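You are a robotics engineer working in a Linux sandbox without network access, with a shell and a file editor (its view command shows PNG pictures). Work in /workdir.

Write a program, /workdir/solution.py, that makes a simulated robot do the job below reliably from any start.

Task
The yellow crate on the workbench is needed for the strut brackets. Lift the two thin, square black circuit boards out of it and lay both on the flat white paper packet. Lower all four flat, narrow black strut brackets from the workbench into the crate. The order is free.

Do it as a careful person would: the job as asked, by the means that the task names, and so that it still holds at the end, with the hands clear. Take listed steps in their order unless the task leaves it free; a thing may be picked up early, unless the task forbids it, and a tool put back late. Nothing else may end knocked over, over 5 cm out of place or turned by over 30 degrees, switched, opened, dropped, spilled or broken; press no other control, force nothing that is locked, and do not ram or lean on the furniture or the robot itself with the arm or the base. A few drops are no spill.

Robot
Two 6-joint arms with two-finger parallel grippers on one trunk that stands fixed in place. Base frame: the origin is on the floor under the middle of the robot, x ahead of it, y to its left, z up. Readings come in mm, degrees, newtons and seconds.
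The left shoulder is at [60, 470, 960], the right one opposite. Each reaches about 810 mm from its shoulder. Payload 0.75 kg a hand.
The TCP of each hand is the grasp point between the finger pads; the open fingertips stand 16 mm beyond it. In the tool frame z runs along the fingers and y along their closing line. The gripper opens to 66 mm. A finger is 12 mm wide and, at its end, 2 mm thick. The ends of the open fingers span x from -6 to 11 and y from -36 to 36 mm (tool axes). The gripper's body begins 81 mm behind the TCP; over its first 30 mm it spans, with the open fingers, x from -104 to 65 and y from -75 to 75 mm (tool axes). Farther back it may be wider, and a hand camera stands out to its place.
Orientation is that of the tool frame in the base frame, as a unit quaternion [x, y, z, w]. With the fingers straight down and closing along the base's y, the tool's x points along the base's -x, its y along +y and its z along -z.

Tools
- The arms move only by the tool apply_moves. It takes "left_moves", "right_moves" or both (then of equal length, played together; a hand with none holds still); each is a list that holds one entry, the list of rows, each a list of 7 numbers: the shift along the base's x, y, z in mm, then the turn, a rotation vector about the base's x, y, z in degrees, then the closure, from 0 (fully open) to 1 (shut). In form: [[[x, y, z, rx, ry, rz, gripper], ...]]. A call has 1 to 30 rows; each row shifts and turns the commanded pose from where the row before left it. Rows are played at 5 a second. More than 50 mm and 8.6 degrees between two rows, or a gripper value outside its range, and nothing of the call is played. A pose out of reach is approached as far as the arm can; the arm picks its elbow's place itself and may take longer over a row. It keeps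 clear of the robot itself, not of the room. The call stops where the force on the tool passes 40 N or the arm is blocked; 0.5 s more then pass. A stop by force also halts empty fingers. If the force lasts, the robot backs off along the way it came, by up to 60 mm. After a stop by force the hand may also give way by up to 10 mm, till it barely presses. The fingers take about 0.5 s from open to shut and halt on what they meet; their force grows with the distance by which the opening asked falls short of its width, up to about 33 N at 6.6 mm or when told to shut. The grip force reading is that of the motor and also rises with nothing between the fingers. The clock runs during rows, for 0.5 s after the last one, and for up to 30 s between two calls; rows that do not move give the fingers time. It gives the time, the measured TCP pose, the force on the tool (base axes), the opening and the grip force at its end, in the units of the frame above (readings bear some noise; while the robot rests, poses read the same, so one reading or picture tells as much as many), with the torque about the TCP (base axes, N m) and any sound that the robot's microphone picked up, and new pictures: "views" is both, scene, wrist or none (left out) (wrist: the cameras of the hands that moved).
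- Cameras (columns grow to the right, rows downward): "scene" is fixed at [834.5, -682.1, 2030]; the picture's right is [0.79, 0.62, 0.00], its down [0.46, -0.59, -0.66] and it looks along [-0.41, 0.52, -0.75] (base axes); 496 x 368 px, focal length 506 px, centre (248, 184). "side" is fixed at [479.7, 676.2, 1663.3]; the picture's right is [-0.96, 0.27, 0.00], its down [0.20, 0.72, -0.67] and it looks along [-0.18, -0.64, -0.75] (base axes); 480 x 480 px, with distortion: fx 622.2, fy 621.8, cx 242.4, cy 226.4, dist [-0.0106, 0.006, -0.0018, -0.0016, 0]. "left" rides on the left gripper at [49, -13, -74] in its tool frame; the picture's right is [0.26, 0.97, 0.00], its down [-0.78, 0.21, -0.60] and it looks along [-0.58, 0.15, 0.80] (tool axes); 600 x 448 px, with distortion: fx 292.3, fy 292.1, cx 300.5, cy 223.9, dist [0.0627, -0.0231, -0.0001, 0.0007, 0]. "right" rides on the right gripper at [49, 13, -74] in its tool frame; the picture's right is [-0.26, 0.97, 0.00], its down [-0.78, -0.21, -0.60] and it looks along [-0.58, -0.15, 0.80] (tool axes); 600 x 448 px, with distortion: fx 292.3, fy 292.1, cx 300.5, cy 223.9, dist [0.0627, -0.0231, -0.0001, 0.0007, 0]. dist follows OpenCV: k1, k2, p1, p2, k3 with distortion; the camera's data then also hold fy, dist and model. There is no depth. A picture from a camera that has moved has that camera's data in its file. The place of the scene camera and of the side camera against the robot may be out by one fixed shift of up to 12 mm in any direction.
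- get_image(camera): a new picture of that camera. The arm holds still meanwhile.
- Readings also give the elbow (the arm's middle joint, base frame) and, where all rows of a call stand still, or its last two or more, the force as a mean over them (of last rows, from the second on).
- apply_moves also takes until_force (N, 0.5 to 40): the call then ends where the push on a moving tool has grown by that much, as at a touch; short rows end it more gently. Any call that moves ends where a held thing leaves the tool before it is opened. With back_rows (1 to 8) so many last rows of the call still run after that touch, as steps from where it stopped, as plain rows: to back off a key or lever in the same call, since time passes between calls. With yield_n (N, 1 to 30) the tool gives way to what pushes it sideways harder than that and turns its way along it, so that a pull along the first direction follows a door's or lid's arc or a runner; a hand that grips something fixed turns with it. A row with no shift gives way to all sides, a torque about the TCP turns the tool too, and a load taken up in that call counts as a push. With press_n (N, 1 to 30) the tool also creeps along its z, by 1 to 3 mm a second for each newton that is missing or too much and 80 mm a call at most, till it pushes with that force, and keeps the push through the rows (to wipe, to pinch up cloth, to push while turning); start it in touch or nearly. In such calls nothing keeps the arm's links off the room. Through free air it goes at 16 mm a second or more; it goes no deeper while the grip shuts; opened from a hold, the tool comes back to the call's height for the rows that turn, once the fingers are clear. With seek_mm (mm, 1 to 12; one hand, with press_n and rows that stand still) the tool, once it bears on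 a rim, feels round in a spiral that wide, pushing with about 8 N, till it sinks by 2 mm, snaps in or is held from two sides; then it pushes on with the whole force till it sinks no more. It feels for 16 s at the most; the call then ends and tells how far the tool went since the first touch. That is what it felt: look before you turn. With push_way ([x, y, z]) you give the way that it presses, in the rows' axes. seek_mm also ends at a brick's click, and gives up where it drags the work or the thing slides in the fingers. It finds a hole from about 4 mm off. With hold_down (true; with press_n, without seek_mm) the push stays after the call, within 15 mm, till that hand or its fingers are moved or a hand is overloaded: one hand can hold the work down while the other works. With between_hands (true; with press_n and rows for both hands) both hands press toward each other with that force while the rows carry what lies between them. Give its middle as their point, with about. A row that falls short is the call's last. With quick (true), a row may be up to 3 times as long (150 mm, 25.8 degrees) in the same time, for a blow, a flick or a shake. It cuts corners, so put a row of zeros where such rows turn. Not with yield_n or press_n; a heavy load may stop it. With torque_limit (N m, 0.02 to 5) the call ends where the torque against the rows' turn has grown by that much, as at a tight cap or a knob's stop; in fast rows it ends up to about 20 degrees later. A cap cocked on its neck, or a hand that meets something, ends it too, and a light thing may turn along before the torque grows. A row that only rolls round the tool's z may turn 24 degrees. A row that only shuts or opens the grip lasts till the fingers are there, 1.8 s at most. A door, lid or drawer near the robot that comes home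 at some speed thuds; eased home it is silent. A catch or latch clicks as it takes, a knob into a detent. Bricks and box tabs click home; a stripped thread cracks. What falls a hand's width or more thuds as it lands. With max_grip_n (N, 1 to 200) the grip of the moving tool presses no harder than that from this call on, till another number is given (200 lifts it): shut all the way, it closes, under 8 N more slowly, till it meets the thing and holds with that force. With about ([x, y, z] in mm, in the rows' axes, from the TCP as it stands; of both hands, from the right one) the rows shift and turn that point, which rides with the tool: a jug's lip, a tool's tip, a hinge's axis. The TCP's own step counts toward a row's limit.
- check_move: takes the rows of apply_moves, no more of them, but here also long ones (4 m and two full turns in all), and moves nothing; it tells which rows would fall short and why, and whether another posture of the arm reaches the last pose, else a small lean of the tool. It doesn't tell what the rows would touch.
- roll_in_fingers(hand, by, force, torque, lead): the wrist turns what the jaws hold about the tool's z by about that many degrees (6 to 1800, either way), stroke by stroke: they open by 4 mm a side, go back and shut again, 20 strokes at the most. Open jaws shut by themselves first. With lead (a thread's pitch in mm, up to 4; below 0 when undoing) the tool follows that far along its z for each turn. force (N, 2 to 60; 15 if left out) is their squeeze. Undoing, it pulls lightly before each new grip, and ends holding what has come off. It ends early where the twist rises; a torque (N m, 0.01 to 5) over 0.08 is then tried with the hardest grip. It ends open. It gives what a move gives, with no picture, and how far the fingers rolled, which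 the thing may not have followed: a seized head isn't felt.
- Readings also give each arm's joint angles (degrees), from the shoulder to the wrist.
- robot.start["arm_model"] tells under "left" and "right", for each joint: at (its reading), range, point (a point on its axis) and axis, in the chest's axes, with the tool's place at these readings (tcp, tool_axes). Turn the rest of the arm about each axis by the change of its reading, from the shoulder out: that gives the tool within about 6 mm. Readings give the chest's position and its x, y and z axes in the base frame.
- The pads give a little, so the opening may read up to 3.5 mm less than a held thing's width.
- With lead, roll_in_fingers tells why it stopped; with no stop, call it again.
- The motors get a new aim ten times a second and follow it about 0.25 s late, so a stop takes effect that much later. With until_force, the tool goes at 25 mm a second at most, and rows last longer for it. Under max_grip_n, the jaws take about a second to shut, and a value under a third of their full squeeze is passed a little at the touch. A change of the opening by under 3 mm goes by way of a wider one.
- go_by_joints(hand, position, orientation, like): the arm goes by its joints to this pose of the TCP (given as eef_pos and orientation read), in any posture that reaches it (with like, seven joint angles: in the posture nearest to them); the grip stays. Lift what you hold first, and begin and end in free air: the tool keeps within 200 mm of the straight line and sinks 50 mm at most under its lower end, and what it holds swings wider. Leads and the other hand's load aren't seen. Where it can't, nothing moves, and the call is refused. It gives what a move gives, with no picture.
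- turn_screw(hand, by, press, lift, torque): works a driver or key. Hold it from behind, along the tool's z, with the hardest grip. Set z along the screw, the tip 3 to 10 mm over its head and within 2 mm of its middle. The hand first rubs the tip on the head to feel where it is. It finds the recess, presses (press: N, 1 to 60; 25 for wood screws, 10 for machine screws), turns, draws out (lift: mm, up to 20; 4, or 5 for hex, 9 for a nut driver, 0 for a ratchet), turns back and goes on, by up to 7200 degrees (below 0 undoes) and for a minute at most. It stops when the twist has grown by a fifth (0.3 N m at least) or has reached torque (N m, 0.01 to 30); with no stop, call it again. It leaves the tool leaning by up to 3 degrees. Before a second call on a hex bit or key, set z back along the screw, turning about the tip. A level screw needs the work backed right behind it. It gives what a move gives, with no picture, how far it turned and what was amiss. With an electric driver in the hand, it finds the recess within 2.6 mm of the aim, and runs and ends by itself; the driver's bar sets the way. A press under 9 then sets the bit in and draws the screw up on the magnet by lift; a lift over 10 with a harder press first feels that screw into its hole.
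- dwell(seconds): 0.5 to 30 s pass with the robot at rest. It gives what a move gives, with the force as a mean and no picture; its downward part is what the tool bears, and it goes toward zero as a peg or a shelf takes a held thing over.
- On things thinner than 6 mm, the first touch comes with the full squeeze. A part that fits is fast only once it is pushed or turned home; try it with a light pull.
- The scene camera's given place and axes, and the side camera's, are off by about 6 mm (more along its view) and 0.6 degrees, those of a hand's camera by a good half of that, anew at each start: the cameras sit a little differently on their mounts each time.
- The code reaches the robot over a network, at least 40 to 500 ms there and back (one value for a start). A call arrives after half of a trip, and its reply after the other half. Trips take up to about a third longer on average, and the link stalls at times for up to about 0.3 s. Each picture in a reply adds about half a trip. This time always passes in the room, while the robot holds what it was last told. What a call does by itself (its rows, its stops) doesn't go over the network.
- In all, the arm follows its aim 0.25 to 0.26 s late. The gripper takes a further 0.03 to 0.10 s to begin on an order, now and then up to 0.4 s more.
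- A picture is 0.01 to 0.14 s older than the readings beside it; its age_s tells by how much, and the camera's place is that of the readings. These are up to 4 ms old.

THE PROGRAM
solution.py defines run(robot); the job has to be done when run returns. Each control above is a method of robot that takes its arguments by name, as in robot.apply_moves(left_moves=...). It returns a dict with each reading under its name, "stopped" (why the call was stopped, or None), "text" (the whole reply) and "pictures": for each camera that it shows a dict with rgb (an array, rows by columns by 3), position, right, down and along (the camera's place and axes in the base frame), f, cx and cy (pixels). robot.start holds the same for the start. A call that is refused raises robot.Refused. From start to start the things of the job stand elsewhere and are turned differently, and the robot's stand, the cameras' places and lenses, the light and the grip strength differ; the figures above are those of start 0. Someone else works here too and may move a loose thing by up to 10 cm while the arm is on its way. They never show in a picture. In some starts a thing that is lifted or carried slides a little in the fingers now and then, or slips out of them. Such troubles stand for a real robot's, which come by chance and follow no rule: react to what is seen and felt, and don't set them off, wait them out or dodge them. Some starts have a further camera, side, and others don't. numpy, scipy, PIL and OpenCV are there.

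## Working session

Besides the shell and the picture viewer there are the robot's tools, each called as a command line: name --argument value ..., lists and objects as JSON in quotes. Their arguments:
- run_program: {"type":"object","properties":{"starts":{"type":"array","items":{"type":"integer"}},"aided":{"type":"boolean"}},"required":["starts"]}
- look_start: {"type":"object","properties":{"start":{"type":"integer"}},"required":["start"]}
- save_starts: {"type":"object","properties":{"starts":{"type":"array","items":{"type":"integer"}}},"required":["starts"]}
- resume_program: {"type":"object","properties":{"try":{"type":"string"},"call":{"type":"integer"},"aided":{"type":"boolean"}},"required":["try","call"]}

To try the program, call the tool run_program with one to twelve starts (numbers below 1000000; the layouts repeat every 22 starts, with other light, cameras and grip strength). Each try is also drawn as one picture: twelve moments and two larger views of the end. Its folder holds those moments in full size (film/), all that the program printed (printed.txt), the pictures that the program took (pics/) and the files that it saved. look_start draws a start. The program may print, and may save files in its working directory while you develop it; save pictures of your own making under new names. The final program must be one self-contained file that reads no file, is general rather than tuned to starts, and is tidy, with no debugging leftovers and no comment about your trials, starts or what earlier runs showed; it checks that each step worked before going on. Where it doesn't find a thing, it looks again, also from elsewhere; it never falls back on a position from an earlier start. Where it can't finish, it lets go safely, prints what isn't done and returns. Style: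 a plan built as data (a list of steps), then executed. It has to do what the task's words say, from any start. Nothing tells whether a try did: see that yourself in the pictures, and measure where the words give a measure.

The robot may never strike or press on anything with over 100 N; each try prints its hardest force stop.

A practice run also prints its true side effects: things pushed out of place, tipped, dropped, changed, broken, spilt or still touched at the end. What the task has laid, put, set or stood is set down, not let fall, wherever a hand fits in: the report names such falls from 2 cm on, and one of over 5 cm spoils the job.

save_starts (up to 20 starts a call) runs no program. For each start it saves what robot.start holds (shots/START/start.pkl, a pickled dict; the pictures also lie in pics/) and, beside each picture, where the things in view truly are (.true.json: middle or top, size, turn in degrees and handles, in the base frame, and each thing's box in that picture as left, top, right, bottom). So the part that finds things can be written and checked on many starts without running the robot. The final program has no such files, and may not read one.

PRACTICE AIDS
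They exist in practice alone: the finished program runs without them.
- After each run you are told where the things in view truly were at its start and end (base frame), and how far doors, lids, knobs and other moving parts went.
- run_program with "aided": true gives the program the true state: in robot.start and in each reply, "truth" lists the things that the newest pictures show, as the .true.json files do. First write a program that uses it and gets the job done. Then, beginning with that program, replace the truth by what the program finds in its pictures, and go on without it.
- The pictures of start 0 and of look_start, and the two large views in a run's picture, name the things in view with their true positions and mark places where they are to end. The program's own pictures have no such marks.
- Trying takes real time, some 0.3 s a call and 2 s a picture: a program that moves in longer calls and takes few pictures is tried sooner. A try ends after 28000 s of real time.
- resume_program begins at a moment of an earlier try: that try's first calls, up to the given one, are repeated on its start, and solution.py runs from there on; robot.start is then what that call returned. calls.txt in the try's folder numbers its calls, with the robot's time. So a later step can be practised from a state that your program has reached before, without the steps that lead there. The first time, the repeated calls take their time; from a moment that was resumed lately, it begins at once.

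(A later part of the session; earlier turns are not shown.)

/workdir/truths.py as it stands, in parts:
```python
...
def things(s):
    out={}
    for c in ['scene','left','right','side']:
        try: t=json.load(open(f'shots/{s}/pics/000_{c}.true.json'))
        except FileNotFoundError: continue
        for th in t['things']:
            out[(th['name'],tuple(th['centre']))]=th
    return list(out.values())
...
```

```bash
cd /workdir && cat src/b_vision.py
```

```text
# ------------------------------------------------------------------------------------ vision

# Colour weights that are higher on a thing than on what surrounds it.
DARKER, GREYER, YELLOWER, BLUER = (-0.5, -0.5, 0), (-0.5, -0.5, 1), (0, 1, -1.6), (-1, 0, 1)


class Match(NamedTuple):
    place: np.ndarray
    quality: float       # 1 where all that is in view looks as it should
    in_view: float       # the share of the thing and its border that is in view


class View:
    """One picture, the place of its camera, and what each pixel looks like."""

    def __init__(self, picture):
        self.rgb = picture["rgb"].astype(np.float32)
        self.eye = np.array(picture["position"], float)
        self.axes = Rotation.from_matrix(
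            np.array([picture["right"], picture["down"], picture["along"]]).T).as_matrix()
        self.focal = np.array([picture["f"], picture.get("fy", picture["f"])])
        self.centre = np.array([picture["cx"], picture["cy"]])
        self.lens = picture.get("dist", np.zeros(5))
        self.free = np.ones(self.rgb.shape[:2], np.float32)

        red, green, blue = cv2.split(cv2.GaussianBlur(self.rgb, (0, 0), 0.7) + 2)
        blueness = blue / green
        wooden = (blueness > 0.62) & (blue < 0.8 * red) & (green > 0.68 * red) & (green > 70)
        self.level = np.median(green[wooden]) if wooden.mean() > 0.02 else 190.0
        light = green / self.level
        self.yellow = (ramp(blueness, 0.64, 0.52) * ramp(green / red, 0.6, 0.68)
                       * ramp(light, 0.05, 0.1) * ramp(light, 1.0, 0.8))
        self.white = ramp(blue / red, 0.8, 0.9) * ramp(light, 0.4, 0.55)
        self.wood = ramp(blue / red, 0.9, 0.8) * ramp(light, 0.36, 0.52) * (1 - self.yellow)
        self.dark = ramp(light, 0.56, 0.38) * (1 - self.yellow)
        self.grey = ramp(blueness, 0.62, 0.82)

    def depth(self, points):
        return (points - self.eye) @ self.axes[:, 2]

    def project(self, points):
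        local = (points - self.eye) @ self.axes
        flat = local[..., :2] / np.maximum(local[..., 2:], 3.0)
        x, y = flat[..., 0], flat[..., 1]
        k1, k2, p1, p2, k3 = self.lens
        r2 = np.minimum(x * x + y * y, 2.5)
        skew = np.stack([2 * p1 * x * y + p2 * (r2 + 2 * x * x),
                         2 * p2 * x * y + p1 * (r2 + 2 * y * y)], axis=-1)
        scale = 1 + r2 * (k1 + r2 * (k2 + r2 * k3))
        return (flat * scale[..., None] + np.clip(skew, -0.05, 0.05)) * self.focal + self.centre

    def blank_out(self, points):
        """Ignore the part of the picture that a convex body covers."""
        pixels = np.clip(self.project(points), -2e4, 2e4).astype(np.int32)
        cv2.fillConvexPoly(self.free, cv2.convexHull(pixels), 0.0)

    def behind_crate(self, points, crate):
        """Which points, in the crate or around it, its walls hide."""
        if not crate.known:
            return np.zeros(points.shape[:-1], bool)
        start = crate.to_local(points)
        ray = crate.to_local(self.eye) - start + 1e-9
        at_rim = start + ray * ((CRATE.height - start[..., 2]) / ray[..., 2])[..., None]
        near = (np.r_[-CRATE.half - 3, -5] - start) / ray
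        far = (np.r_[CRATE.half + 3, CRATE.height + 2] - start) / ray
        enter, leave = np.minimum(near, far).max(axis=-1), np.maximum(near, far).min(axis=-1)
        return np.where((np.abs(start[..., :2]) < CRATE_INSIDE).all(axis=-1),
                        (np.abs(at_rim[..., :2]) > CRATE_INSIDE - 1.5).any(axis=-1),
                        (enter < leave) & (leave > 0))

    def top_view(self, kind, points, world):
        """For points on a plane: do they look like the kind, like its surroundings, and are
        they in view at all?"""
        pixels = np.clip(self.project(points), -9, 9999).astype(np.float32)

        def sample(layer):
            return cv2.remap(layer, pixels, None, cv2.INTER_LINEAR)

        seen = sample(self.free) * (self.depth(points) > 20)
        if kind is CRATE:
            return sample(self.yellow), 1 - sample(self.yellow), seen
        seen = seen * ~self.behind_crate(points, world.crate)
        if kind is PACKET:
            return sample(self.white), sample(self.wood), seen
        in_crate = world.crate.known & (world.crate.margin(points) > 0)
        on_packet = world.packet.known & (world.packet.margin(points) > -10)
        around = np.maximum(sample(self.wood), sample(self.white) * on_packet)
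        return (np.where(in_crate, sample(self.grey), sample(self.dark)),
                np.where(in_crate, 1 - sample(self.grey), around), seen)

    def stencils(self, kind, middle, yaw, size):
        """Weights for the inside of a thing and for a border round it, in the top view."""
        corners = (kind.corners - UP * kind.height / 2) @ turn(UP * yaw).T + middle
        rays = corners - self.eye
        shadow = self.eye + rays * ((middle[2] - self.eye[2]) / np.minimum(rays[:, 2:], -10))
        hull = cv2.convexHull((((shadow - middle)[:, :2] / kind.cell + size) * 16).astype(np.int32))
        inside = np.zeros((2 * size + 1,) * 2, np.uint8)
        cv2.fillConvexPoly(inside, hull, 255, cv2.LINE_AA, 4)
        gap = cv2.distanceTransform((inside < 192).astype(np.uint8), cv2.DIST_L2, 3)
        border = ramp(gap, 0.0, 3.0) * ramp(gap, 7.0, 4.0)
        inside = (inside >= 192).astype(np.float32)
        return inside / max(inside.sum(), 1), border / max(border.sum(), 1)

    def search(self, kind, world, xy, radius, yaws, count=1, pull=0.0):
        """The best matches for a kind near a point. With pull, a match pays for its distance
        from that point and from the middle one of the yaws."""
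        middle = np.r_[xy, BENCH_Z + (kind.height / 2 if kind is CRATE else 5.5)]
        size = int((np.linalg.norm(kind.half) + kind.height) / kind.cell) + 8
        reach = int(radius / kind.cell)
        steps = np.arange(-reach - size, reach + size + 1) * kind.cell
        points = np.dstack([grid(steps, steps), np.zeros((len(steps),) * 2)]) + middle
        like, around, seen = self.top_view(kind, points, world)
        if (like * seen).sum() * kind.cell ** 2 < 100:
            like, seen = like[:, :], seen * (radius < 40)
        layers = [((2 * layer - 1) * seen).astype(np.float32) for layer in (like, around)]
        stencils = [self.stencils(kind, middle, yaw, size) for yaw in yaws]
        fits = np.array([sum(cv2.matchTemplate(layer, stencil, cv2.TM_CCORR)
                             for layer, stencil in zip(layers, pair)) for pair in stencils]) / 2
        places = points[size:-size, size:-size, :2]
        off_yaw = np.abs(wrap(np.asarray(yaws) - yaws[len(yaws) // 2], 180))
        scores = fits - pull * (np.linalg.norm(places - xy, axis=-1) + off_yaw[:, None, None])
        matches = []
        for _ in range(count):
            best = k, row, column = np.unravel_index(scores.argmax(), scores.shape)
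            patch = seen[row:row + 2 * size + 1, column:column + 2 * size + 1]
            in_view = (patch * sum(stencils[k])).sum() / 2
            matches.append(Match(np.r_[places[row, column], yaws[k]],
                                 fits[best] / max(in_view, 0.05), in_view))
            offsets = (places - places[row, column]) @ turn(UP * yaws[k])[:2, :2]
            scores[:, (np.abs(offsets) < kind.half + 2).all(axis=-1)] = -9
        return matches

    def edge_pixels(self, points, directions, inward, contrast, reach):
        """Where the edges through these points really lie in the picture: which were found,
        their pixels, and their outward normals."""
        pixels = self.project(points)
        tangents = self.project(points + 1e-3 * directions) - pixels
        tangents /= np.linalg.norm(tangents, axis=1, keepdims=True) + 1e-12
        normals = tangents[:, ::-1] * [-1, 1]
        normals *= -np.sign(((self.project(points + 1e-3 * inward) - pixels) * normals)
                            .sum(axis=1, keepdims=True))
        steps = np.arange(-reach - 1.5, reach + 1.6, 0.5)
        probes = pixels[:, None] + normals[:, None] * steps[:, None]
        layer = cv2.GaussianBlur(self.rgb @ np.float32(contrast), (0, 0), 0.8)

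        def sample(image, at):
            return map_coordinates(image, [at[..., 1], at[..., 0]], order=1)

        profile = sum(sample(layer, probes + k * tangents[:, None]) for k in (-1, 0, 1)) / 3
        free = sample(self.free, probes) > 0.99
        fall = (profile[:, :-4] - profile[:, 4:]) * (free[:, :-4] & free[:, 4:])
        steps = steps[2:-2]
        peak = (fall * np.exp(-0.5 * (steps / reach) ** 2)).argmax(axis=1).clip(1, len(steps) - 2)
        before, top, after = (fall[np.arange(len(peak)), peak + k] for k in (-1, 0, 1))
        found = ((top > 0.04 * self.level) & (np.minimum(before, after) > 0)
                 & (top > np.maximum(before, after) - 1) & (self.depth(points) > 20))
        bend = np.minimum(before - 2 * top + after, -1e-3)
        offsets = steps[peak] + 0.5 * np.clip(0.5 * (before - after) / bend, -1, 1)
        return found, pixels + normals * offsets[:, None], normals

    def outline_of(self, thing, reach):
        """Points of a thing's silhouette in its own frame, with the pixels and normals found."""
        corners = thing.to_world(thing.kind.corners)
        drop = np.maximum(self.eye[2] - corners[:, 2:], 1.0)
        flat = ((corners[:, :2] - self.eye[:2]) / drop).astype(np.float32)
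        hull = corners[cv2.convexHull(flat, returnPoints=False)[:, 0]]
        spacing = 4 * np.linalg.norm(corners.mean(axis=0) - self.eye) / self.focal[0]
        points = along_outline(hull, spacing)
        directions = np.roll(points, -1, axis=0) - np.roll(points, 1, axis=0)
        straight = np.linalg.norm(directions, axis=1) > 1.85 * spacing
        crate = thing.world.crate
        if thing is not crate:
            straight &= ~self.behind_crate(points, crate)
        contrast = (YELLOWER if thing.kind is CRATE else BLUER if thing.kind is PACKET
                    else GREYER if thing.lies_on(crate) else DARKER)
        found, pixels, normals = self.edge_pixels(points, directions, corners.mean(axis=0) - points,
                                                  contrast, reach)
        found &= straight
        return thing.to_local(points[found]), pixels[found], normals[found]

    def misfit(self, points, pixels, normals):
        """By how many pixels the edges found lie off, and how that changes as the points move."""
        expected = self.project(points)
        slopes = [((self.project(points + 0.01 * axis) - expected) * normals).sum(axis=1) / 0.01
                  for axis in np.eye(3)]
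        return ((pixels - expected) * normals).sum(axis=1), np.stack(slopes, axis=1)

    def eye_from_fingertips(self, opening):
        """With the view placed in the hand's frame: where the camera really sits, or None."""
        points, directions, inward = fingertip_edges(opening)
        normals = self.edge_pixels(points, directions, inward, DARKER, 2)[2]
        shifts = np.stack(np.meshgrid(*[np.arange(-10, 10.1, 0.8)] * 3), axis=-1).reshape(-1, 3)
        pixels = self.project(points - shifts[:, None])
        light = cv2.GaussianBlur(self.rgb[..., 1], (0, 0), 1.0)
        outside, inside = (cv2.remap(light, (pixels + k * normals).astype(np.float32), None,
                                     cv2.INTER_LINEAR) for k in (2, -2))
        self.eye = self.eye + shifts[np.sqrt(np.maximum(outside - inside, 0)).sum(axis=1).argmax()]
        for reach in (4, 3, 2, 2):
            found, pixels, normals = self.edge_pixels(points, directions, inward, DARKER, reach)
            errors, slopes = self.misfit(points, pixels, normals)
            weights = found / (1 + errors ** 2)
            self.eye = self.eye - np.linalg.solve((slopes.T * weights) @ slopes + np.eye(3),
                                                  (slopes.T * weights) @ errors)
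        return self.eye if (found & (np.abs(errors) < 1)).reshape(6, -1).mean(axis=1).min() > 0.5 else None


class World:
    """A Kalman estimate of the places of the things and of each arm's pose error.

    An arm's error is six joint offsets, an offset in height, and a small remainder (a shift
    and a turn of the hand) that changes with the posture.
    """

    ARM_SPREAD = np.array([1.5, 1.5, 2, 3, 3, 3, 4, 1.5, 1.5, 1.2, 0.4, 0.4, 0.4])
    GOOD, FAIR = 0.62, 0.45

    def __init__(self):
        kinds = [kind for kind in KINDS for _ in range(kind.count)]
        self.things = [Thing(self, kind, slice(3 * k, 3 * k + 3)) for k, kind in enumerate(kinds)]
        self.crate, self.packet = self.things[:2]
        first, size = 3 * len(kinds), len(self.ARM_SPREAD)
        self.arm_slots = {"left": slice(first, first + size),
                          "right": slice(first + size, first + 2 * size)}
        self.mean = np.zeros(first + 2 * size)
        self.spread = np.diag(np.r_[np.ones(first), self.ARM_SPREAD, self.ARM_SPREAD] ** 2)

    def all(self, kind):
        return [thing for thing in self.things if thing.kind is kind]

    def ground(self, xy):
        """The height of what a part would rest on there."""
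        for thing, height in ((self.crate, CRATE_FLOOR), (self.packet, PACKET.height)):
            if thing.known and thing.margin(xy) > 0:
                return BENCH_Z + height
        return BENCH_Z

    def put(self, thing, place):
        """Start a thing's estimate afresh."""
        self.mean[thing.slot] = place
        self.spread[thing.slot, :] = self.spread[:, thing.slot] = 0
        self.spread[thing.slot, thing.slot] = np.diag([20.0, 20.0, 10.0]) ** 2
        thing.known = True

    def trust_position(self, slot, effect):
        """Take in that an arm's errors, whatever they do to the turn, shift the hand but little."""
        block = self.spread[slot, slot]
        block -= block @ effect.T @ np.linalg.solve(
            effect @ block @ effect.T + np.diag([8.0, 8.0, 8.0]) ** 2, effect @ block)

    def let_drift(self, slot, travel):
        """Allow for nudged things, and for the part of an arm's error that follows its posture."""
        keep = np.ones(len(self.mean))
        remainder = slice(slot.stop - 6, slot.stop)
        keep[remainder] = np.exp(-(travel + 0.5) / 30)
        noise = np.zeros(len(self.mean))
        noise[:3 * len(self.things)] = np.tile([1.5, 1.5, 1.0], len(self.things)) ** 2
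        noise[remainder] = (1 - keep[remainder] ** 2) * self.ARM_SPREAD[-6:] ** 2
        self.mean *= keep
        self.spread = self.spread * np.outer(keep, keep) + np.diag(noise)

    def follow(self, view, thing):
        """Check a thing at its known place; return where it is seen, or None."""
        offsets = np.arange(-4, 5) * (4.0 if thing.kind.cell < 2 else 2.0)
        yaws = thing.place[2] + offsets
        if thing.kind is BRACKET:
            yaws = np.r_[yaws[::2] + 180, yaws, yaws[::2] + 180]
        match = view.search(thing.kind, self, thing.xy, 12 * thing.kind.cell, yaws, pull=0.002)[0]
        if match.in_view > 0.2 and match.quality > (self.GOOD if match.in_view > 0.5 else 0.8):
            if abs(match.place[2] - thing.place[2]) > 90:
                self.put(thing, match.place)
            return match.place
        inside = grid(*[np.linspace(-0.6, 0.6, 9) * half for half in thing.kind.half])
        points = thing.to_world(np.dstack([inside, np.full((9, 9), thing.kind.height / 2)]))
        like, _, seen = view.top_view(thing.kind, points, self)
        heaped = thing.kind is BRACKET and thing.lies_on(self.crate)
        if seen.mean() > 0.6 and (not heaped or (like * seen).sum() < 0.3 * seen.sum()):
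            thing.known = False
        return None

    def candidates(self, view, kind, xy, radius):
        """Things of a kind that a view shows and that are not accounted for."""
        if kind is CRATE:
            steps = np.arange(-radius, radius, 5.0)
            points = np.dstack([grid(steps, steps) + xy, np.full((len(steps),) * 2, RIM_Z - 35)])
            like, _, seen = view.top_view(kind, points, self)
            xy = points[..., :2].reshape(-1, 2)[cv2.blur(like * seen, (25, 25)).argmax()]
            radius = 70
        yaws = np.arange(0, kind.symmetry, 7.5 if kind is BRACKET else 5.0)
        taken = [thing for thing in self.things if thing.known and thing.kind in (BOARD, BRACKET)]
        return [match for match in view.search(kind, self, xy, radius, yaws, kind.count + 2)
                if match.quality > self.GOOD and match.in_view > (0.5 if kind is CRATE else 0.7)
                and (kind in (CRATE, PACKET)
                     or all(thing.margin(match.place) < -2 for thing in taken))]

    def discover(self, view, kind, xy, radius, ignore=None):
        """Look for the things of a kind whose places are not known; return those found."""
        missing = [thing for thing in self.all(kind) if not thing.known and thing is not ignore]
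        found = []
        for match in self.candidates(view, kind, xy, radius)[:len(missing)] if missing else []:
            thing = min(missing, key=lambda thing: np.linalg.norm(thing.xy - match.place[:2]))
            self.put(thing, match.place)
            missing.remove(thing)
            found.append(thing)
        return found

    def observe(self, view, arm):
        """Bring the estimate up to date from a picture of an arm's hand camera."""
        prior, seen = self.mean.copy(), []
        tip, axes = arm.hand()
        ahead = (tip + axes[:, 2] * (BENCH_Z - tip[2]) / axes[2, 2])[:2]
        for kind in KINDS:
            for thing in self.all(kind):
                place = self.follow(view, thing) if thing.known else None
                if place is not None:
                    prior[thing.slot], self.mean[thing.slot] = thing.place, place
                    seen.append(thing)
            for thing in self.discover(view, kind, ahead, 90 + (tip[2] - BENCH_Z) * 0.7, arm.held):
                prior[thing.slot] = thing.place
                seen.append(thing)
        for thing in self.things:
            thing.in_sight = thing in seen
        self.fit_outlines(view, arm, prior, [thing for thing in seen if not
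                                             (thing.kind is BRACKET and thing.lies_on(self.crate))])

    def fit_outlines(self, view, arm, prior, things):
        """The Kalman update, iterated: lay the things' silhouettes onto the picture's edges."""
        known = np.linalg.inv(self.spread)
        information = known
        for reach in (12, 8, 5, 3, 3):
            outlines = [view.outline_of(thing, reach) for thing in things]
            for _ in range(2):
                information, pull = known.copy(), known @ (prior - self.mean)
                tip, effect = arm.hand()[0], arm.error_effect()
                for thing, (local, pixels, normals) in zip(things, outlines):
                    points = thing.to_world(local)
                    errors, slopes = view.misfit(points, pixels, normals)
                    rows = np.zeros((len(points), len(self.mean)))
                    about_thing = np.cross(points - [*thing.xy, 0], slopes)[:, 2]
                    rows[:, thing.slot] = np.c_[slopes[:, :2], np.radians(about_thing)]
                    about_tip = np.radians(np.cross(points - tip, slopes))
                    rows[:, arm.slot] = -np.c_[slopes, about_tip] @ effect
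                    weighted = rows.T / (1 + (4 * errors / reach) ** 2)
                    information += weighted @ rows
                    pull += weighted @ errors
                self.mean += np.linalg.solve(information, pull)
                arm.place_camera(view)
        self.spread = np.linalg.inv(information)
```

```bash
cd /workdir && cat src/c_arm.py && cat t1.py truths.py sheet.py
```

```text
# --------------------------------------------------------------------------------------- arm

class Arm:
    """One arm: its kinematics, its soft joints and its hand camera."""

    # A moving joint trails its command by about this much; the shoulder also sags.
    FRICTION = np.array([0.14, 1.0, 0.3, 0.1, 0.12, 0.1])
    SAG = np.array([0.0, -0.4, -0.4, 0.0, 0.2, 0.0])
    FULL_STRETCH = 6.0       # stay this far short of the straight arm

    def __init__(self, robot, side, world):
        self.robot, self.side, self.world = robot, side, world
        self.slot = world.arm_slots[side]
        start = robot.start
        model = start["arm_model"][side]
        real = [k for k, axis in enumerate(model["axis"]) if any(axis)]
        chest = np.array(start["chest position"])
        self.model_joints = np.array(model["at"])[real]
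        self.limits = np.array(model["range"])[real]
        self.pivots = np.array(model["point"])[real] + chest
        self.spindles = np.array(model["axis"])[real]
        self.spindles /= np.linalg.norm(self.spindles, axis=1, keepdims=True)
        self.model_axes = Rotation.from_matrix(np.array(model["tool_axes"]).T).as_matrix()
        self.model_tip = np.array(model["tcp"]) + chest + self.model_axes @ TIP
        self.shoulder, elbow, wrist = self.pivots[[1, 2, 4]]
        self.upper_arm = np.linalg.norm(elbow - self.shoulder)
        self.forearm = np.linalg.norm(wrist - elbow)
        self.hand_length = np.linalg.norm(self.model_tip - wrist)
        self.longest = self.upper_arm + self.forearm - self.FULL_STRETCH

        self.joints = self.model_joints
        self.read(start)
        self.restart_command()
        self.closure = 1 - self.opening / FULL_OPENING
        self.held, self.held_points = None, None
        tip, axes = self.chain(self.joints)[:2]
        camera = View(start["pictures"][side])
        self.eye, self.eye_axes = (camera.eye - tip) @ axes, axes.T @ camera.axes
        self.eye_checked = False
        self.joints_at_look = self.joints
        world.trust_position(self.slot, self.error_effect()[:3])

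    # ---- kinematics

    def chain(self, joints):
        """Fingertip, tool axes, Jacobian and joint places for joint angles."""
        turns = turn(self.spindles * (joints - self.model_joints)[:, None])
        rotation, shift, spindles, pivots = np.eye(3), np.zeros(3), [], []
        for spindle, pivot, step in zip(self.spindles, self.pivots, turns):
            spindles.append(rotation @ spindle)
            pivots.append(rotation @ pivot + shift)
            shift, rotation = shift + rotation @ (pivot - step @ pivot), rotation @ step
        tip, spindles, pivots = rotation @ self.model_tip + shift, np.array(spindles), np.array(pivots)
        jacobian = np.vstack([np.radians(np.cross(spindles, tip - pivots)).T, spindles.T])
        return tip, rotation @ self.model_axes, jacobian, pivots

    def solve(self, tip, axes, joints):
        for _ in range(60):
            at, turned, jacobian, _ = self.chain(joints)
            error = np.r_[tip - at, turn_of(axes @ turned.T)]
            if np.abs(error).max() < 0.01:
                break
            step = np.linalg.solve(jacobian.T @ jacobian + 1e-3 * np.eye(6), jacobian.T @ error)
            joints = joints + step * min(1, 10 / np.abs(step).max())
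        return joints

    def hand(self):
        """Where the fingertips really are, and the tool's axes."""
        error = self.world.mean[self.slot]
        tip, axes = self.chain(self.joints + error[:6])[:2]
        return tip + UP * error[6] + error[7:10], turn(error[10:]) @ axes

    def error_effect(self):
        """How the hand shifts and turns with each part of the arm's error."""
        jacobian = self.chain(self.joints + self.world.mean[self.slot][:6])[2]
        return np.c_[jacobian, np.r_[UP, 0, 0, 0], np.eye(6)]

    def bearing(self, xy):
        offset = np.asarray(xy)[..., :2] - self.shoulder[:2]
        return np.degrees(np.arctan2(offset[..., 1], offset[..., 0]))

    @property
    def pose(self):
        tip, axes = self.hand()
        yaw, pitch, roll = Rotation.from_matrix(axes @ FINGERS_DOWN).as_euler("ZYX", degrees=True)
        return np.r_[tip, self.bearing(tip) + wrap(yaw - self.bearing(tip)), -pitch, roll]

    def posture(self, poses):
        """For hand poses: the wrist's distance from the shoulder, and the bend of the wrist."""
        fingers = axes_of(poses)[..., 2]
        wrist = poses[..., :3] - self.hand_length * fingers
        span = wrist - self.shoulder
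        stretch = np.linalg.norm(span, axis=-1)
        cosine = (self.forearm ** 2 + stretch ** 2 - self.upper_arm ** 2) / (2 * self.forearm * stretch)
        rise = np.arcsin(span[..., 2] / stretch) - np.arccos(np.clip(cosine, -1, 1))
        outward = (heading(self.bearing(wrist)) * fingers[..., :2]).sum(axis=-1)
        return stretch, np.degrees(np.arccos(np.cos(rise) * outward + np.sin(rise) * fingers[..., 2]))

    def strain(self, poses):
        """A cost that grows as hand poses near the arm's limits; over 10 they are out of reach."""
        stretch, bend = self.posture(poses)
        twist = np.abs(poses[..., 3] - self.bearing(poses))
        return sum(np.maximum(excess, 0) ** 2 for excess in (
            (stretch - self.longest + 35) / 20, (stretch - self.longest + 7) / 2,
            (bend - self.limits[4, 1] + 12) / 2, (twist - 145) / 4))

    def joints_for(self, pose, near):
        """The joint readings that put the hand at a pose, tilted outward if it must be."""
        error = self.world.mean[self.slot]
        tip, axes = pose[:3], axes_of(pose)
        across = np.r_[heading(self.bearing(tip) - 90), 0]
        for _ in range(200):
            if np.linalg.norm(tip - self.hand_length * axes[:, 2] - self.shoulder) < self.longest + 1:
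                break
            axes = turn(0.25 * across) @ axes
        else:
            raise Setback("a place is out of the arm's reach")
        joints = self.solve(tip - UP * error[6] - error[7:10], turn(-error[10:]) @ axes,
                            near + error[:6]) - error[:6]
        return np.clip(joints, self.limits[:, 0] + 2, self.limits[:, 1] - 2)

    # ---- motion

    def read(self, reply):
        self.axes = Rotation.from_quat(reply[self.side + "_orientation"]).as_matrix()
        self.tcp = np.array(reply[self.side + "_eef_pos"])
        near = np.delete(reply[self.side + "_joint angles"], 2)
        self.joints = self.solve(self.tcp + self.axes @ TIP, self.axes, near)
        self.opening = reply[self.side + "_opening"]

    def restart_command(self):
        """The robot's commanded pose is the measured one."""
        self.command = self.tcp, self.axes
        self.lead, self.sag = np.zeros(6), self.SAG.copy()

    def send(self, aims, rest=1):
        """Play rows through commanded joint angles; raise if the robot cuts them short."""
        rows = []
        for aim in aims:
            tip, axes = self.chain(aim)[:2]
            tcp = tip - axes @ TIP
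            step = np.r_[tcp - self.command[0], turn_of(axes @ self.command[1].T)]
            parts = int(max(np.linalg.norm(step[:3]) / 45, np.linalg.norm(step[3:]) / 8)) + 1
            rows += [[*(step / parts).tolist(), self.closure]] * parts
            self.command = tcp, axes
        rows += [[0.0] * 6 + [self.closure]] * rest
        for first in range(0, len(rows), 30):
            reply = self.robot.apply_moves(**{self.side + "_moves": [rows[first:first + 30]]},
                                           views="none")
            self.read(reply)
            if reply["stopped"] or "out of reach" in reply["text"]:
                self.restart_command()
                raise Setback(reply["stopped"] or "a place is out of the arm's reach")

    def move(self, *poses, step=20.0, learn=True):
        """Go along straight lines through hand poses. Each joint's command leads by the
        friction that the joint has to overcome in the direction in which it moves."""
        here, joints, moved_from, aims = self.pose, self.joints, self.joints.copy(), []
        direction = np.zeros(6)
        for pose in poses:
            change = pose - here
            count = int(max(np.linalg.norm(change[:3]) / step, np.linalg.norm(change[3:]) / 6)) + 1
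            for share in np.arange(1, count + 1) / count:
                joints = self.joints_for(here + share * change, joints)
                moving = np.abs(joints - moved_from) > 0.08
                direction[moving] = np.sign(joints - moved_from)[moving]
                moved_from[moving] = joints[moving]
                self.lead = np.where(direction != 0, self.sag + direction * self.FRICTION, self.lead)
                aims.append(joints + self.lead)
            here = pose
        self.send(aims)
        self.aim = aims[-1]
        if learn:
            self.sag += 0.8 * np.clip(joints - self.joints, -1, 1) * (direction != 0)
            self.lead = self.aim - self.joints

    def offset_from(self, pose):
        """How far the hand is from a pose: along the fingers' width, along the closing line,
        in height, and in yaw, lean and roll."""
        offset = self.pose - pose
        return np.r_[offset[:2] @ turn(UP * pose[3])[:2, :2], offset[2], wrap(offset[3:])]

    def settle(self, pose, tolerance, tries=4):
        """Correct the hand's pose until it is within a tolerance; tell whether it is."""
        for _ in range(tries):
            if (np.abs(self.offset_from(pose)) < tolerance).all():
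                return True
            self.move(pose, step=10)
        return bool((np.abs(self.offset_from(pose)) < tolerance).all())

    def touch_down(self, pose, beyond=14.0):
        """Lower the hand to a pose, and on, until it no longer sinks; return how high over
        that pose it stopped. It is left pressing lightly."""
        height = self.pose[2] - pose[2]
        aim_height, stalled, aims = height, 0.0, [self.aim]
        start = self.joints_for(pose + np.r_[UP * height, 0, 0, 0], self.joints)
        start_aim = start + self.lead
        while stalled < 3.5:
            if aim_height < -beyond:
                raise Setback("the hand met nothing where it should touch")
            step = float(np.clip(height - 3, 2.5, 6))
            aim_height -= step
            joints = self.joints_for(pose + np.r_[UP * aim_height, 0, 0, 0], self.joints)
            aims.append(start_aim + joints - start)
            self.send(aims[-1:])
            sunk, height = height - (self.pose[2] - pose[2]), self.pose[2] - pose[2]
            stalled = stalled + step - sunk if sunk < 0.55 * step else 0.0
        self.aim = aims[-1]
        self.lead = self.aim - self.joints
        return height

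    def set_opening(self, opening, rest=3):
        self.closure = float(np.clip(1 - opening / FULL_OPENING, 0, 1))
        self.send([], rest)

    # ---- sight

    def place_camera(self, view):
        tip, axes = self.hand()
        view.eye, view.axes = tip + axes @ self.eye, axes @ self.eye_axes

    def look(self):
        """Take a picture with the hand camera and update the world from it."""
        view = View(self.robot.get_image(camera=self.side)["pictures"][self.side])
        view.eye, view.axes = self.eye, self.eye_axes
        if not self.eye_checked and self.held is None:
            eye = view.eye_from_fingertips(self.opening)
            if eye is not None:
                self.eye, self.eye_checked = eye, True
            view.eye = self.eye
        for side in (-1, 1):
            view.blank_out(finger_hull(side, self.opening, 1.5 if self.eye_checked else 6, 72))
        if self.held is not None:
            slack = np.array([[x, y, 0] for x in (-10, 10) for y in (-4, 4)])
            view.blank_out((self.held_points[:, None] + slack).reshape(-1, 3))
        self.world.let_drift(self.slot, np.linalg.norm(self.joints - self.joints_at_look))
        self.joints_at_look = self.joints
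        self.place_camera(view)
        self.world.observe(view, self)
        return view

    def blank_out_in(self, view):
        """Hide this arm in the view of a fixed camera."""
        tip, axes, _, pivots = self.chain(self.joints)
        cube = np.array([[x, y, z] for x in (-1, 1) for y in (-1, 1) for z in (-1, 1)])
        bodies = [finger_hull(side, self.opening, 12) @ axes.T + tip for side in (-1, 1)]
        bodies += [np.where(cube < 0, np.subtract(low, 12), np.add(high, 12)) @ axes.T + tip
                   for low, high in HAND_BOXES]
        bodies += [np.concatenate([pivots[a] + 40 * cube, pivots[b] + 40 * cube])
                   for a, b in ((1, 2), (2, 4), (4, 5))]
        for body in bodies:
            if view.depth(body).min() > 20:
                view.blank_out(body)

import pickle,time,sys
from core import *
from truths import things
np.set_printoptions(precision=1,suppress=True,linewidth=200)
NAMES={'yellow crate':CRATE,'white packet':PACKET,'square sensor board':BOARD,'strut bracket':BRACKET}
class R: pass
def errs(w,T,only=None):
    out=[]
    for t in w.things:
        if not t.known or (only and not only(t)): out.append('-');continue
        c=[x for x in T if NAMES.get(x['name']) is t.kind]
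        if not c: out.append('?');continue
        x=min(c,key=lambda x:np.linalg.norm(x['centre'][:2]-t.xy))
        e=t.xy-x['centre'][:2];a=wrap(t.place[2]-x['yaw']-(0 if t.kind is BRACKET else 90),t.kind.symmetry)
        out.append('%.0f,%.0f,%.0f'%(*e,a))
    return ' '.join(o.ljust(11) for o in out)
if __name__=='__main__':
  for s in range(40):
    st=pickle.load(open(f'shots/{s}/start.pkl','rb'));r=R();r.start=st
    for cam in('scene','side'):
        t0=time.time();w=World();arms=[Arm(r,h,w) for h in('left','right')]
        v=View(st['pictures'][cam])
        for a in arms: a.blank_out_in(v)
        w.discover(v,CRATE,np.array([450,0]),600)
        if w.crate.known:
            for k in KINDS[1:]: w.discover(v,k,w.crate.xy,400 if k is PACKET else 280)
        print(s,cam.ljust(5),errs(w,things(s)),'%.1fs'%(time.time()-t0))
import json,pickle,glob,numpy as np
def things(s):
    out={}
    for c in ['scene','left','right','side']:
        try: t=json.load(open(f'shots/{s}/pics/000_{c}.true.json'))
        except FileNotFoundError: continue
        for th in t['things']:
            out[(th['name'],tuple(th['centre']))]=th
    return list(out.values())
if __name__=='__main__':
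  for s in range(40):
    st=pickle.load(open(f'shots/{s}/start.pkl','rb'))
    print('==',s,list(st['pictures']),st['left_eef_pos'],st['right_eef_pos'],st['chest position'],st['pictures']['scene']['position'],st['pictures']['scene']['f'], st['pictures'].get('side',{}).get('position'))
    for th in sorted(things(s),key=lambda t:t['name']):
        if th['name'] in('lock nut','round pod lid'): continue
        print('   ',th['name'],th['centre'],th['size'],th['yaw'],th['tilt'],th['foot_top_z'])
import pickle,numpy as np,cv2,sys
def sheet(ims,cols,fn):
    h=max(i.shape[0] for i in ims);w=max(i.shape[1] for i in ims)
    rows=(len(ims)+cols-1)//cols
    S=np.zeros((rows*h,cols*w,3),np.uint8)
    for k,i in enumerate(ims):
        S[k//cols*h:k//cols*h+i.shape[0],k%cols*w:k%cols*w+i.shape[1]]=i
    cv2.imwrite(fn,S[:,:,::-1])
if __name__=='__main__':
  for cam in ['scene','left']:
    for a in (0,12):
        ims=[]
        for s in range(a,a+12):
            st=pickle.load(open(f'shots/{s}/start.pkl','rb'))
            im=st['pictures'][cam]['rgb'].copy()
            cv2.putText(im,str(s),(5,20),0,0.7,(255,0,0),2)
            ims.append(im)
        sheet(ims,4 if cam=='scene' else 3,f'v/{cam}_{a}.png')
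```

View /workdir/start0/pics/000_scene.png

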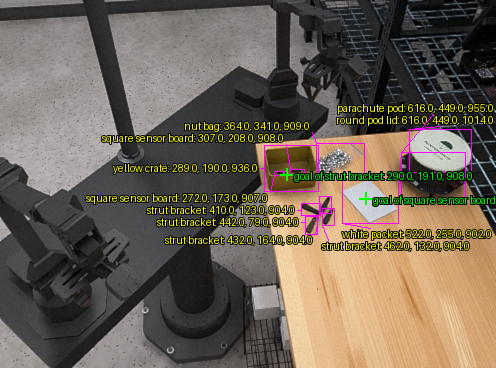

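View /workdir/start0/pics/000_side.png

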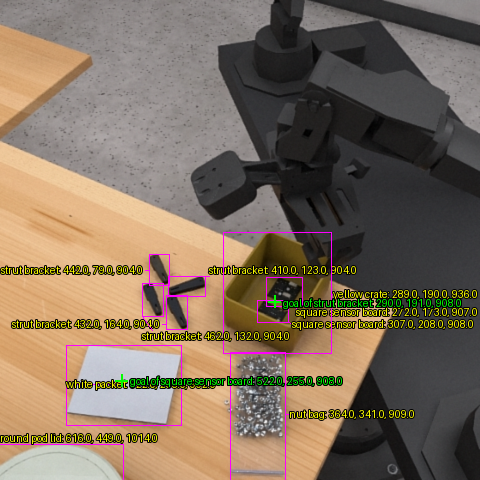

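```bash
cd /workdir && cat solution.py && ls runs/* && python3 -c "
import pickle
L=pickle.load(open('runs/004_start1/log.pkl','rb'))
print(len(L))
for e in L: print(e['tag'],list(e.keys()), 'pic' if e['r'].get('pictures') else '', e['r'].get('right_eef_pos'))
print(L[0]['r'].keys())
"; python3 -c "
from truths import things
for t in things(2): print(t)
"
```

```text
import sys; sys.path.insert(0,'/workdir')
import numpy as np, pickle
from kin import *
LOG=[]
def pose(r,h): return np.array(r[h+'_eef_pos']),Rot.from_quat(r[h+'_orientation']).as_matrix()
class Arm:
    def __init__(s,robot,h):
        s.robot=robot;s.h=h;s.p,s.R=pose(robot.start,h);s.g=0;s.K=Kin(robot.start,h);s.q=s.K.at.copy()
    def go(s,p,R,g=None,views='none',step=30,hold=1,tag='',**kw):
        p=np.array(p,float)
        if g is not None: s.g=g
        qc=s.K.ik(p,R,s.q)
        if qc is None or qc[2]<25 or qc[4]>120: print('skip',tag); return
        d=p-s.p; w=turn_of(R@s.R.T)
        n=int(max(1,np.ceil(np.linalg.norm(d)/step),np.ceil(np.linalg.norm(w)/7)))
        rows=[[*map(float,d/n),*map(float,w/n),s.g]]*n+[[0,0,0,0,0,0,s.g]]*hold
        while rows:
            last=len(rows)<=30
            r=s.robot.apply_moves(**{s.h+'_moves':[rows[:30]]},views=views if last else 'none',**kw)
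            rows=rows[30:]
        s.p,s.R=p,R
        mp,mR=pose(r,s.h)
        s.q=s.K.ik(mp,mR,s.q)
        if r['stopped'] or 'out of reach' in r['text']: s.p,s.R=mp,mR; print('reset',tag,r['stopped'])
        LOG.append(dict(tag=tag,r=r,qc=qc,q=s.q,p=p,R=R,h=s.h))
        return r
def run(robot):
    LOG.append(dict(tag='start',r=robot.start))
    T=robot.start['truth']
    c=np.array([t['centre'] for t in T if t['name']=='yellow crate'][0])*[1,1,0]
    pk=np.array([t['centre'] for t in T if t['name']=='white packet'][0])*[1,1,0]
    a=Arm(robot,'right')
    W=dict(views='wrist')
    a.go(c+[-20,-130,1100],ori(20,10),tag='a',**W)
    a.go(c+[-40,-60,1070],ori(20,10),tag='b',**W)
    a.go(c+[-40,0,1050],ori(0,10),tag='c',**W)
    a.go(c+[-25,0,1010],ori(0,10),tag='d',g=.25,**W)
    a.go(c+[0,-50,1030],ori(90,0),tag='e',g=0,**W)
    a.go(c+[0,-100,1050],ori(55,5),tag='f',**W)
    a.go(c+[30,-185,1020],ori(55,0),tag='g',**W)
    a.go(c+[30,-185,955],ori(55,0),tag='h',**W)
    a.go(c+[20,-200,950],ori(55,20),tag='h2',**W)
    a.go(c+[0,-185,950],ori(-35,10),tag='h3',**W)
    a.go(c+[0,-185,1020],ori(-35,10),tag='i',**W)
    a.go(pk+[-100,-40,1050],ori(30,15),tag='j',**W)
    a.go(pk+[-40,-10,980],ori(30,25),tag='k',**W)
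    a.go(c+[-50,-200,1100],ori(30,0),tag='l',**W)
    a.go(c+[-20,-40,1040],ori(0,8),tag='m')
    rng=np.random.default_rng(0)
    q0=a.q.copy();qc=q0.copy()
    for i in range(70):
        sc=[.3,1,2.5][(i//8)%3]
        qc=qc+rng.normal(0,sc,6)*[.6,.6,1,1.5,1.5,2]-.25*(qc-q0)
        p,R,_=a.K.fk(qc)
        if p[2]<1015: qc=q0.copy(); continue
        a.go(p,R,tag='fr',views='wrist' if i%8==7 else 'none')
    for i in range(12): a.go(a.p+[0,0,4],a.R,tag='up')
    for i in range(12): a.go(a.p+[0,0,-4],a.R,tag='dn')
    for i in range(3): a.go(a.p,a.R,tag='still',hold=5)
    pickle.dump(LOG,open('log.pkl','wb'))
runs/003_start2:
calls.txt
film
film.png
log.pkl
pics
printed.txt
solution.py

runs/004_start1:
calls.txt
film
film.png
log.pkl
pics
printed.txt
solution.py

runs/004_start15:
calls.txt
film
film.png
log.pkl
pics
printed.txt
solution.py

runs/004_start4:
calls.txt
film
film.png
log.pkl
pics
printed.txt
solution.py
110
start ['tag', 'r'] pic [281.2, -216.1, 1181.5]
a ['tag', 'r', 'qc', 'q', 'p', 'R', 'h'] pic [416.0, -202.0, 1103.9]
b ['tag', 'r', 'qc', 'q', 'p', 'R', 'h'] pic [396.5, -135.7, 1068.6]
c ['tag', 'r', 'qc', 'q', 'p', 'R', 'h'] pic [397.4, -73.3, 1047.3]
d ['tag', 'r', 'qc', 'q', 'p', 'R', 'h'] pic [411.8, -71.5, 1012.6]
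e ['tag', 'r', 'qc', 'q', 'p', 'R', 'h'] pic [435.6, -121.0, 1027.3]
f ['tag', 'r', 'qc', 'q', 'p', 'R', 'h'] pic [438.8, -168.0, 1033.4]
g ['tag', 'r', 'qc', 'q', 'p', 'R', 'h'] pic [468.0, -253.3, 1005.2]
h ['tag', 'r', 'qc', 'q', 'p', 'R', 'h'] pic [466.4, -255.1, 953.3]
h2 ['tag', 'r', 'qc', 'q', 'p', 'R', 'h'] pic [456.2, -270.2, 937.2]
h3 ['tag', 'r', 'qc', 'q', 'p', 'R', 'h'] pic [435.4, -257.5, 948.6]
i ['tag', 'r', 'qc', 'q', 'p', 'R', 'h'] pic [437.3, -256.4, 1002.4]
j ['tag', 'r', 'qc', 'q', 'p', 'R', 'h'] pic [524.3, -236.1, 1046.9]
k ['tag', 'r', 'qc', 'q', 'p', 'R', 'h'] pic [585.0, -204.7, 981.0]
l ['tag', 'r', 'qc', 'q', 'p', 'R', 'h'] pic [392.3, -267.6, 1089.3]
m ['tag', 'r', 'qc', 'q', 'p', 'R', 'h']  [417.2, -111.0, 1036.7]
fr ['tag', 'r', 'qc', 'q', 'p', 'R', 'h']  [417.0, -111.0, 1032.0]
fr ['tag', 'r', 'qc', 'q', 'p', 'R', 'h']  [417.5, -109.3, 1032.1]
fr ['tag', 'r', 'qc', 'q', 'p', 'R', 'h']  [419.4, -110.8, 1032.1]
fr ['tag', 'r', 'qc', 'q', 'p', 'R', 'h']  [418.3, -109.6, 1032.2]
fr ['tag', 'r', 'qc', 'q', 'p', 'R', 'h']  [418.6, -109.4, 1032.3]
fr ['tag', 'r', 'qc', 'q', 'p', 'R', 'h']  [418.7, -109.3, 1032.4]
fr ['tag', 'r', 'qc', 'q', 'p', 'R', 'h']  [418.2, -107.1, 1032.1]
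fr ['tag', 'r', 'qc', 'q', 'p', 'R', 'h'] pic [416.2, -109.1, 1031.4]
fr ['tag', 'r', 'qc', 'q', 'p', 'R', 'h']  [413.8, -107.4, 1028.4]
fr ['tag', 'r', 'qc', 'q', 'p', 'R', 'h']  [418.2, -105.4, 1026.6]
fr ['tag', 'r', 'qc', 'q', 'p', 'R', 'h']  [416.4, -113.2, 1017.9]
fr ['tag', 'r', 'qc', 'q', 'p', 'R', 'h']  [419.5, -117.7, 1018.2]
fr ['tag', 'r', 'qc', 'q', 'p', 'R', 'h']  [418.0, -119.1, 1014.8]
fr ['tag', 'r', 'qc', 'q', 'p', 'R', 'h']  [415.3, -109.5, 1020.6]
fr ['tag', 'r', 'qc', 'q', 'p', 'R', 'h'] pic [420.1, -112.0, 1023.0]
fr ['tag', 'r', 'qc', 'q', 'p', 'R', 'h']  [433.9, -121.5, 1042.2]
fr ['tag', 'r', 'qc', 'q', 'p', 'R', 'h']  [445.0, -128.0, 1039.5]
fr ['tag', 'r', 'qc', 'q', 'p', 'R', 'h']  [459.3, -142.9, 1040.6]
fr ['tag', 'r', 'qc', 'q', 'p', 'R', 'h']  [423.9, -136.5, 1020.7]
fr ['tag', 'r', 'qc', 'q', 'p', 'R', 'h']  [427.2, -135.7, 1023.3]
fr ['tag', 'r', 'qc', 'q', 'p', 'R', 'h']  [455.7, -139.1, 1033.7]
fr ['tag', 'r', 'qc', 'q', 'p', 'R', 'h']  [426.6, -131.8, 1016.8]
fr ['tag', 'r', 'qc', 'q', 'p', 'R', 'h']  [420.0, -110.7, 1016.3]
fr ['tag', 'r', 'qc', 'q', 'p', 'R', 'h']  [420.2, -109.1, 1019.1]
fr ['tag', 'r', 'qc', 'q', 'p', 'R', 'h']  [421.7, -111.5, 1019.8]
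fr ['tag', 'r', 'qc', 'q', 'p', 'R', 'h']  [421.7, -111.7, 1020.3]
fr ['tag', 'r', 'qc', 'q', 'p', 'R', 'h']  [418.2, -111.6, 1017.6]
fr ['tag', 'r', 'qc', 'q', 'p', 'R', 'h']  [417.6, -108.3, 1017.5]
fr ['tag', 'r', 'qc', 'q', 'p', 'R', 'h']  [418.0, -107.9, 1018.4]
fr ['tag', 'r', 'qc', 'q', 'p', 'R', 'h'] pic [420.1, -105.5, 1019.0]
fr ['tag', 'r', 'qc', 'q', 'p', 'R', 'h']  [414.8, -95.1, 1019.4]
fr ['tag', 'r', 'qc', 'q', 'p', 'R', 'h']  [423.8, -93.3, 1021.2]
fr ['tag', 'r', 'qc', 'q', 'p', 'R', 'h']  [428.0, -98.2, 1022.4]
fr ['tag', 'r', 'qc', 'q', 'p', 'R', 'h']  [424.3, -96.3, 1025.1]
fr ['tag', 'r', 'qc', 'q', 'p', 'R', 'h']  [412.4, -86.5, 1025.0]
fr ['tag', 'r', 'qc', 'q', 'p', 'R', 'h']  [407.8, -91.7, 1025.5]
fr ['tag', 'r', 'qc', 'q', 'p', 'R', 'h']  [413.7, -104.9, 1028.0]
fr ['tag', 'r', 'qc', 'q', 'p', 'R', 'h'] pic [435.5, -100.2, 1037.4]
fr ['tag', 'r', 'qc', 'q', 'p', 'R', 'h']  [407.4, -115.3, 1027.7]
fr ['tag', 'r', 'qc', 'q', 'p', 'R', 'h']  [422.5, -126.4, 1014.5]
fr ['tag', 'r', 'qc', 'q', 'p', 'R', 'h']  [407.7, -103.8, 1005.9]
fr ['tag', 'r', 'qc', 'q', 'p', 'R', 'h']  [433.0, -93.9, 1016.4]
fr ['tag', 'r', 'qc', 'q', 'p', 'R', 'h']  [427.3, -68.8, 1030.5]
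fr ['tag', 'r', 'qc', 'q', 'p', 'R', 'h']  [412.0, -62.1, 1037.7]
fr ['tag', 'r', 'qc', 'q', 'p', 'R', 'h'] pic [434.1, -54.2, 1086.1]
fr ['tag', 'r', 'qc', 'q', 'p', 'R', 'h']  [433.6, -66.7, 1072.7]
fr ['tag', 'r', 'qc', 'q', 'p', 'R', 'h']  [433.3, -75.9, 1061.6]
fr ['tag', 'r', 'qc', 'q', 'p', 'R', 'h']  [431.8, -86.3, 1051.5]
fr ['tag', 'r', 'qc', 'q', 'p', 'R', 'h']  [429.1, -91.1, 1046.1]
fr ['tag', 'r', 'qc', 'q', 'p', 'R', 'h']  [425.1, -93.7, 1036.5]
fr ['tag', 'r', 'qc', 'q', 'p', 'R', 'h']  [424.7, -96.3, 1035.7]
fr ['tag', 'r', 'qc', 'q', 'p', 'R', 'h']  [422.5, -99.7, 1028.1]
fr ['tag', 'r', 'qc', 'q', 'p', 'R', 'h'] pic [419.7, -103.3, 1027.0]
fr ['tag', 'r', 'qc', 'q', 'p', 'R', 'h']  [425.2, -108.2, 1022.4]
fr ['tag', 'r', 'qc', 'q', 'p', 'R', 'h']  [425.5, -108.4, 1023.7]
fr ['tag', 'r', 'qc', 'q', 'p', 'R', 'h']  [412.6, -91.7, 1028.0]
fr ['tag', 'r', 'qc', 'q', 'p', 'R', 'h']  [406.2, -92.9, 1028.0]
fr ['tag', 'r', 'qc', 'q', 'p', 'R', 'h']  [414.7, -99.7, 1024.8]
fr ['tag', 'r', 'qc', 'q', 'p', 'R', 'h']  [413.1, -99.0, 1024.4]
fr ['tag', 'r', 'qc', 'q', 'p', 'R', 'h']  [412.7, -104.0, 1028.6]
fr ['tag', 'r', 'qc', 'q', 'p', 'R', 'h'] pic [421.4, -104.4, 1032.8]
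fr ['tag', 'r', 'qc', 'q', 'p', 'R', 'h']  [445.6, -102.8, 1043.8]
fr ['tag', 'r', 'qc', 'q', 'p', 'R', 'h']  [436.4, -106.8, 1042.9]
fr ['tag', 'r', 'qc', 'q', 'p', 'R', 'h']  [413.6, -88.5, 1046.5]
fr ['tag', 'r', 'qc', 'q', 'p', 'R', 'h']  [432.4, -81.5, 1046.3]
fr ['tag', 'r', 'qc', 'q', 'p', 'R', 'h']  [426.7, -77.3, 1044.5]
fr ['tag', 'r', 'qc', 'q', 'p', 'R', 'h']  [418.4, -91.5, 1040.9]
up ['tag', 'r', 'qc', 'q', 'p', 'R', 'h']  [416.8, -93.8, 1041.0]
up ['tag', 'r', 'qc', 'q', 'p', 'R', 'h']  [417.0, -93.5, 1047.9]
up ['tag', 'r', 'qc', 'q', 'p', 'R', 'h']  [416.8, -94.0, 1051.5]
up ['tag', 'r', 'qc', 'q', 'p', 'R', 'h']  [416.7, -94.0, 1055.6]
up ['tag', 'r', 'qc', 'q', 'p', 'R', 'h']  [416.7, -94.2, 1060.2]
up ['tag', 'r', 'qc', 'q', 'p', 'R', 'h']  [417.1, -93.7, 1064.1]
up ['tag', 'r', 'qc', 'q', 'p', 'R', 'h']  [416.7, -94.5, 1068.5]
up ['tag', 'r', 'qc', 'q', 'p', 'R', 'h']  [417.4, -93.9, 1072.2]
up ['tag', 'r', 'qc', 'q', 'p', 'R', 'h']  [417.7, -93.6, 1076.0]
up ['tag', 'r', 'qc', 'q', 'p', 'R', 'h']  [417.2, -94.1, 1080.0]
up ['tag', 'r', 'qc', 'q', 'p', 'R', 'h']  [417.8, -93.9, 1083.8]
up ['tag', 'r', 'qc', 'q', 'p', 'R', 'h']  [417.8, -93.9, 1088.0]
dn ['tag', 'r', 'qc', 'q', 'p', 'R', 'h']  [418.6, -93.0, 1083.5]
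dn ['tag', 'r', 'qc', 'q', 'p', 'R', 'h']  [419.4, -92.8, 1075.1]
dn ['tag', 'r', 'qc', 'q', 'p', 'R', 'h']  [419.6, -92.3, 1068.5]
dn ['tag', 'r', 'qc', 'q', 'p', 'R', 'h']  [420.0, -91.9, 1061.3]
dn ['tag', 'r', 'qc', 'q', 'p', 'R', 'h']  [420.6, -91.7, 1055.7]
dn ['tag', 'r', 'qc', 'q', 'p', 'R', 'h']  [420.7, -91.3, 1050.5]
dn ['tag', 'r', 'qc', 'q', 'p', 'R', 'h']  [420.7, -91.7, 1042.7]
dn ['tag', 'r', 'qc', 'q', 'p', 'R', 'h']  [420.6, -91.3, 1039.6]
dn ['tag', 'r', 'qc', 'q', 'p', 'R', 'h']  [420.0, -91.9, 1035.1]
dn ['tag', 'r', 'qc', 'q', 'p', 'R', 'h']  [420.5, -91.5, 1031.1]
dn ['tag', 'r', 'qc', 'q', 'p', 'R', 'h']  [420.6, -91.5, 1026.7]
dn ['tag', 'r', 'qc', 'q', 'p', 'R', 'h']  [420.4, -91.7, 1022.8]
still ['tag', 'r', 'qc', 'q', 'p', 'R', 'h']  [420.2, -91.8, 1022.9]
still ['tag', 'r', 'qc', 'q', 'p', 'R', 'h']  [420.1, -92.0, 1022.8]
still ['tag', 'r', 'qc', 'q', 'p', 'R', 'h']  [419.9, -92.1, 1022.9]
dict_keys(['stopped', 'text', 'time_s', 'left_eef_pos', 'left_orientation', 'left_wrist_force', 'left_ft_torque', 'left_opening', 'left_grasp_force', 'left_joint angles', 'left_elbow', 'right_eef_pos', 'right_orientation', 'right_wrist_force', 'right_ft_torque', 'right_opening', 'right_grasp_force', 'right_joint angles', 'right_elbow', 'chest position', 'chest axes', 'truth', 'pictures', 'arm_model'])
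{'name': 'square sensor board', 'centre': [364.0, -20.0, 907.0], 'size': [40.0, 40.0, 4.0], 'yaw': -90.0, 'tilt': 1, 'foot_top_z': [904.0, 910.0], 'box': [218, 234, 248, 257]}
{'name': 'white packet', 'centre': [566.0, -156.0, 902.0], 'size': [100.0, 130.0, 5.0], 'yaw': -179.0, 'tilt': 0, 'foot_top_z': [900.0, 905.0], 'box': [184, 324, 290, 420]}
{'name': 'square sensor board', 'centre': [415.0, -20.0, 908.0], 'size': [40.0, 40.0, 4.0], 'yaw': -90.0, 'tilt': 1, 'foot_top_z': [905.0, 910.0], 'box': [234, 250, 259, 268]}
{'name': 'strut bracket', 'centre': [427.0, -153.0, 904.0], 'size': [56.0, 16.0, 9.0], 'yaw': 141.0, 'tilt': 0, 'foot_top_z': [900.0, 909.0], 'box': [185, 290, 197, 321]}
{'name': 'yellow crate', 'centre': [389.0, -20.0, 936.0], 'size': [110.0, 140.0, 70.0], 'yaw': -90.0, 'tilt': 1, 'foot_top_z': [900.0, 972.0], 'box': [194, 196, 288, 292]}
{'name': 'strut bracket', 'centre': [472.0, -140.0, 904.0], 'size': [56.0, 16.0, 9.0], 'yaw': -126.0, 'tilt': 0, 'foot_top_z': [900.0, 909.0], 'box': [194, 314, 229, 326]}
{'name': 'strut bracket', 'centre': [470.0, -183.0, 904.0], 'size': [56.0, 16.0, 9.0], 'yaw': -127.0, 'tilt': 0, 'foot_top_z': [900.0, 909.0], 'box': [170, 327, 205, 339]}
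{'name': 'strut bracket', 'centre': [419.0, -206.0, 904.0], 'size': [56.0, 16.0, 9.0], 'yaw': -124.0, 'tilt': 0, 'foot_top_z': [900.0, 909.0], 'box': [143, 312, 177, 324]}
```

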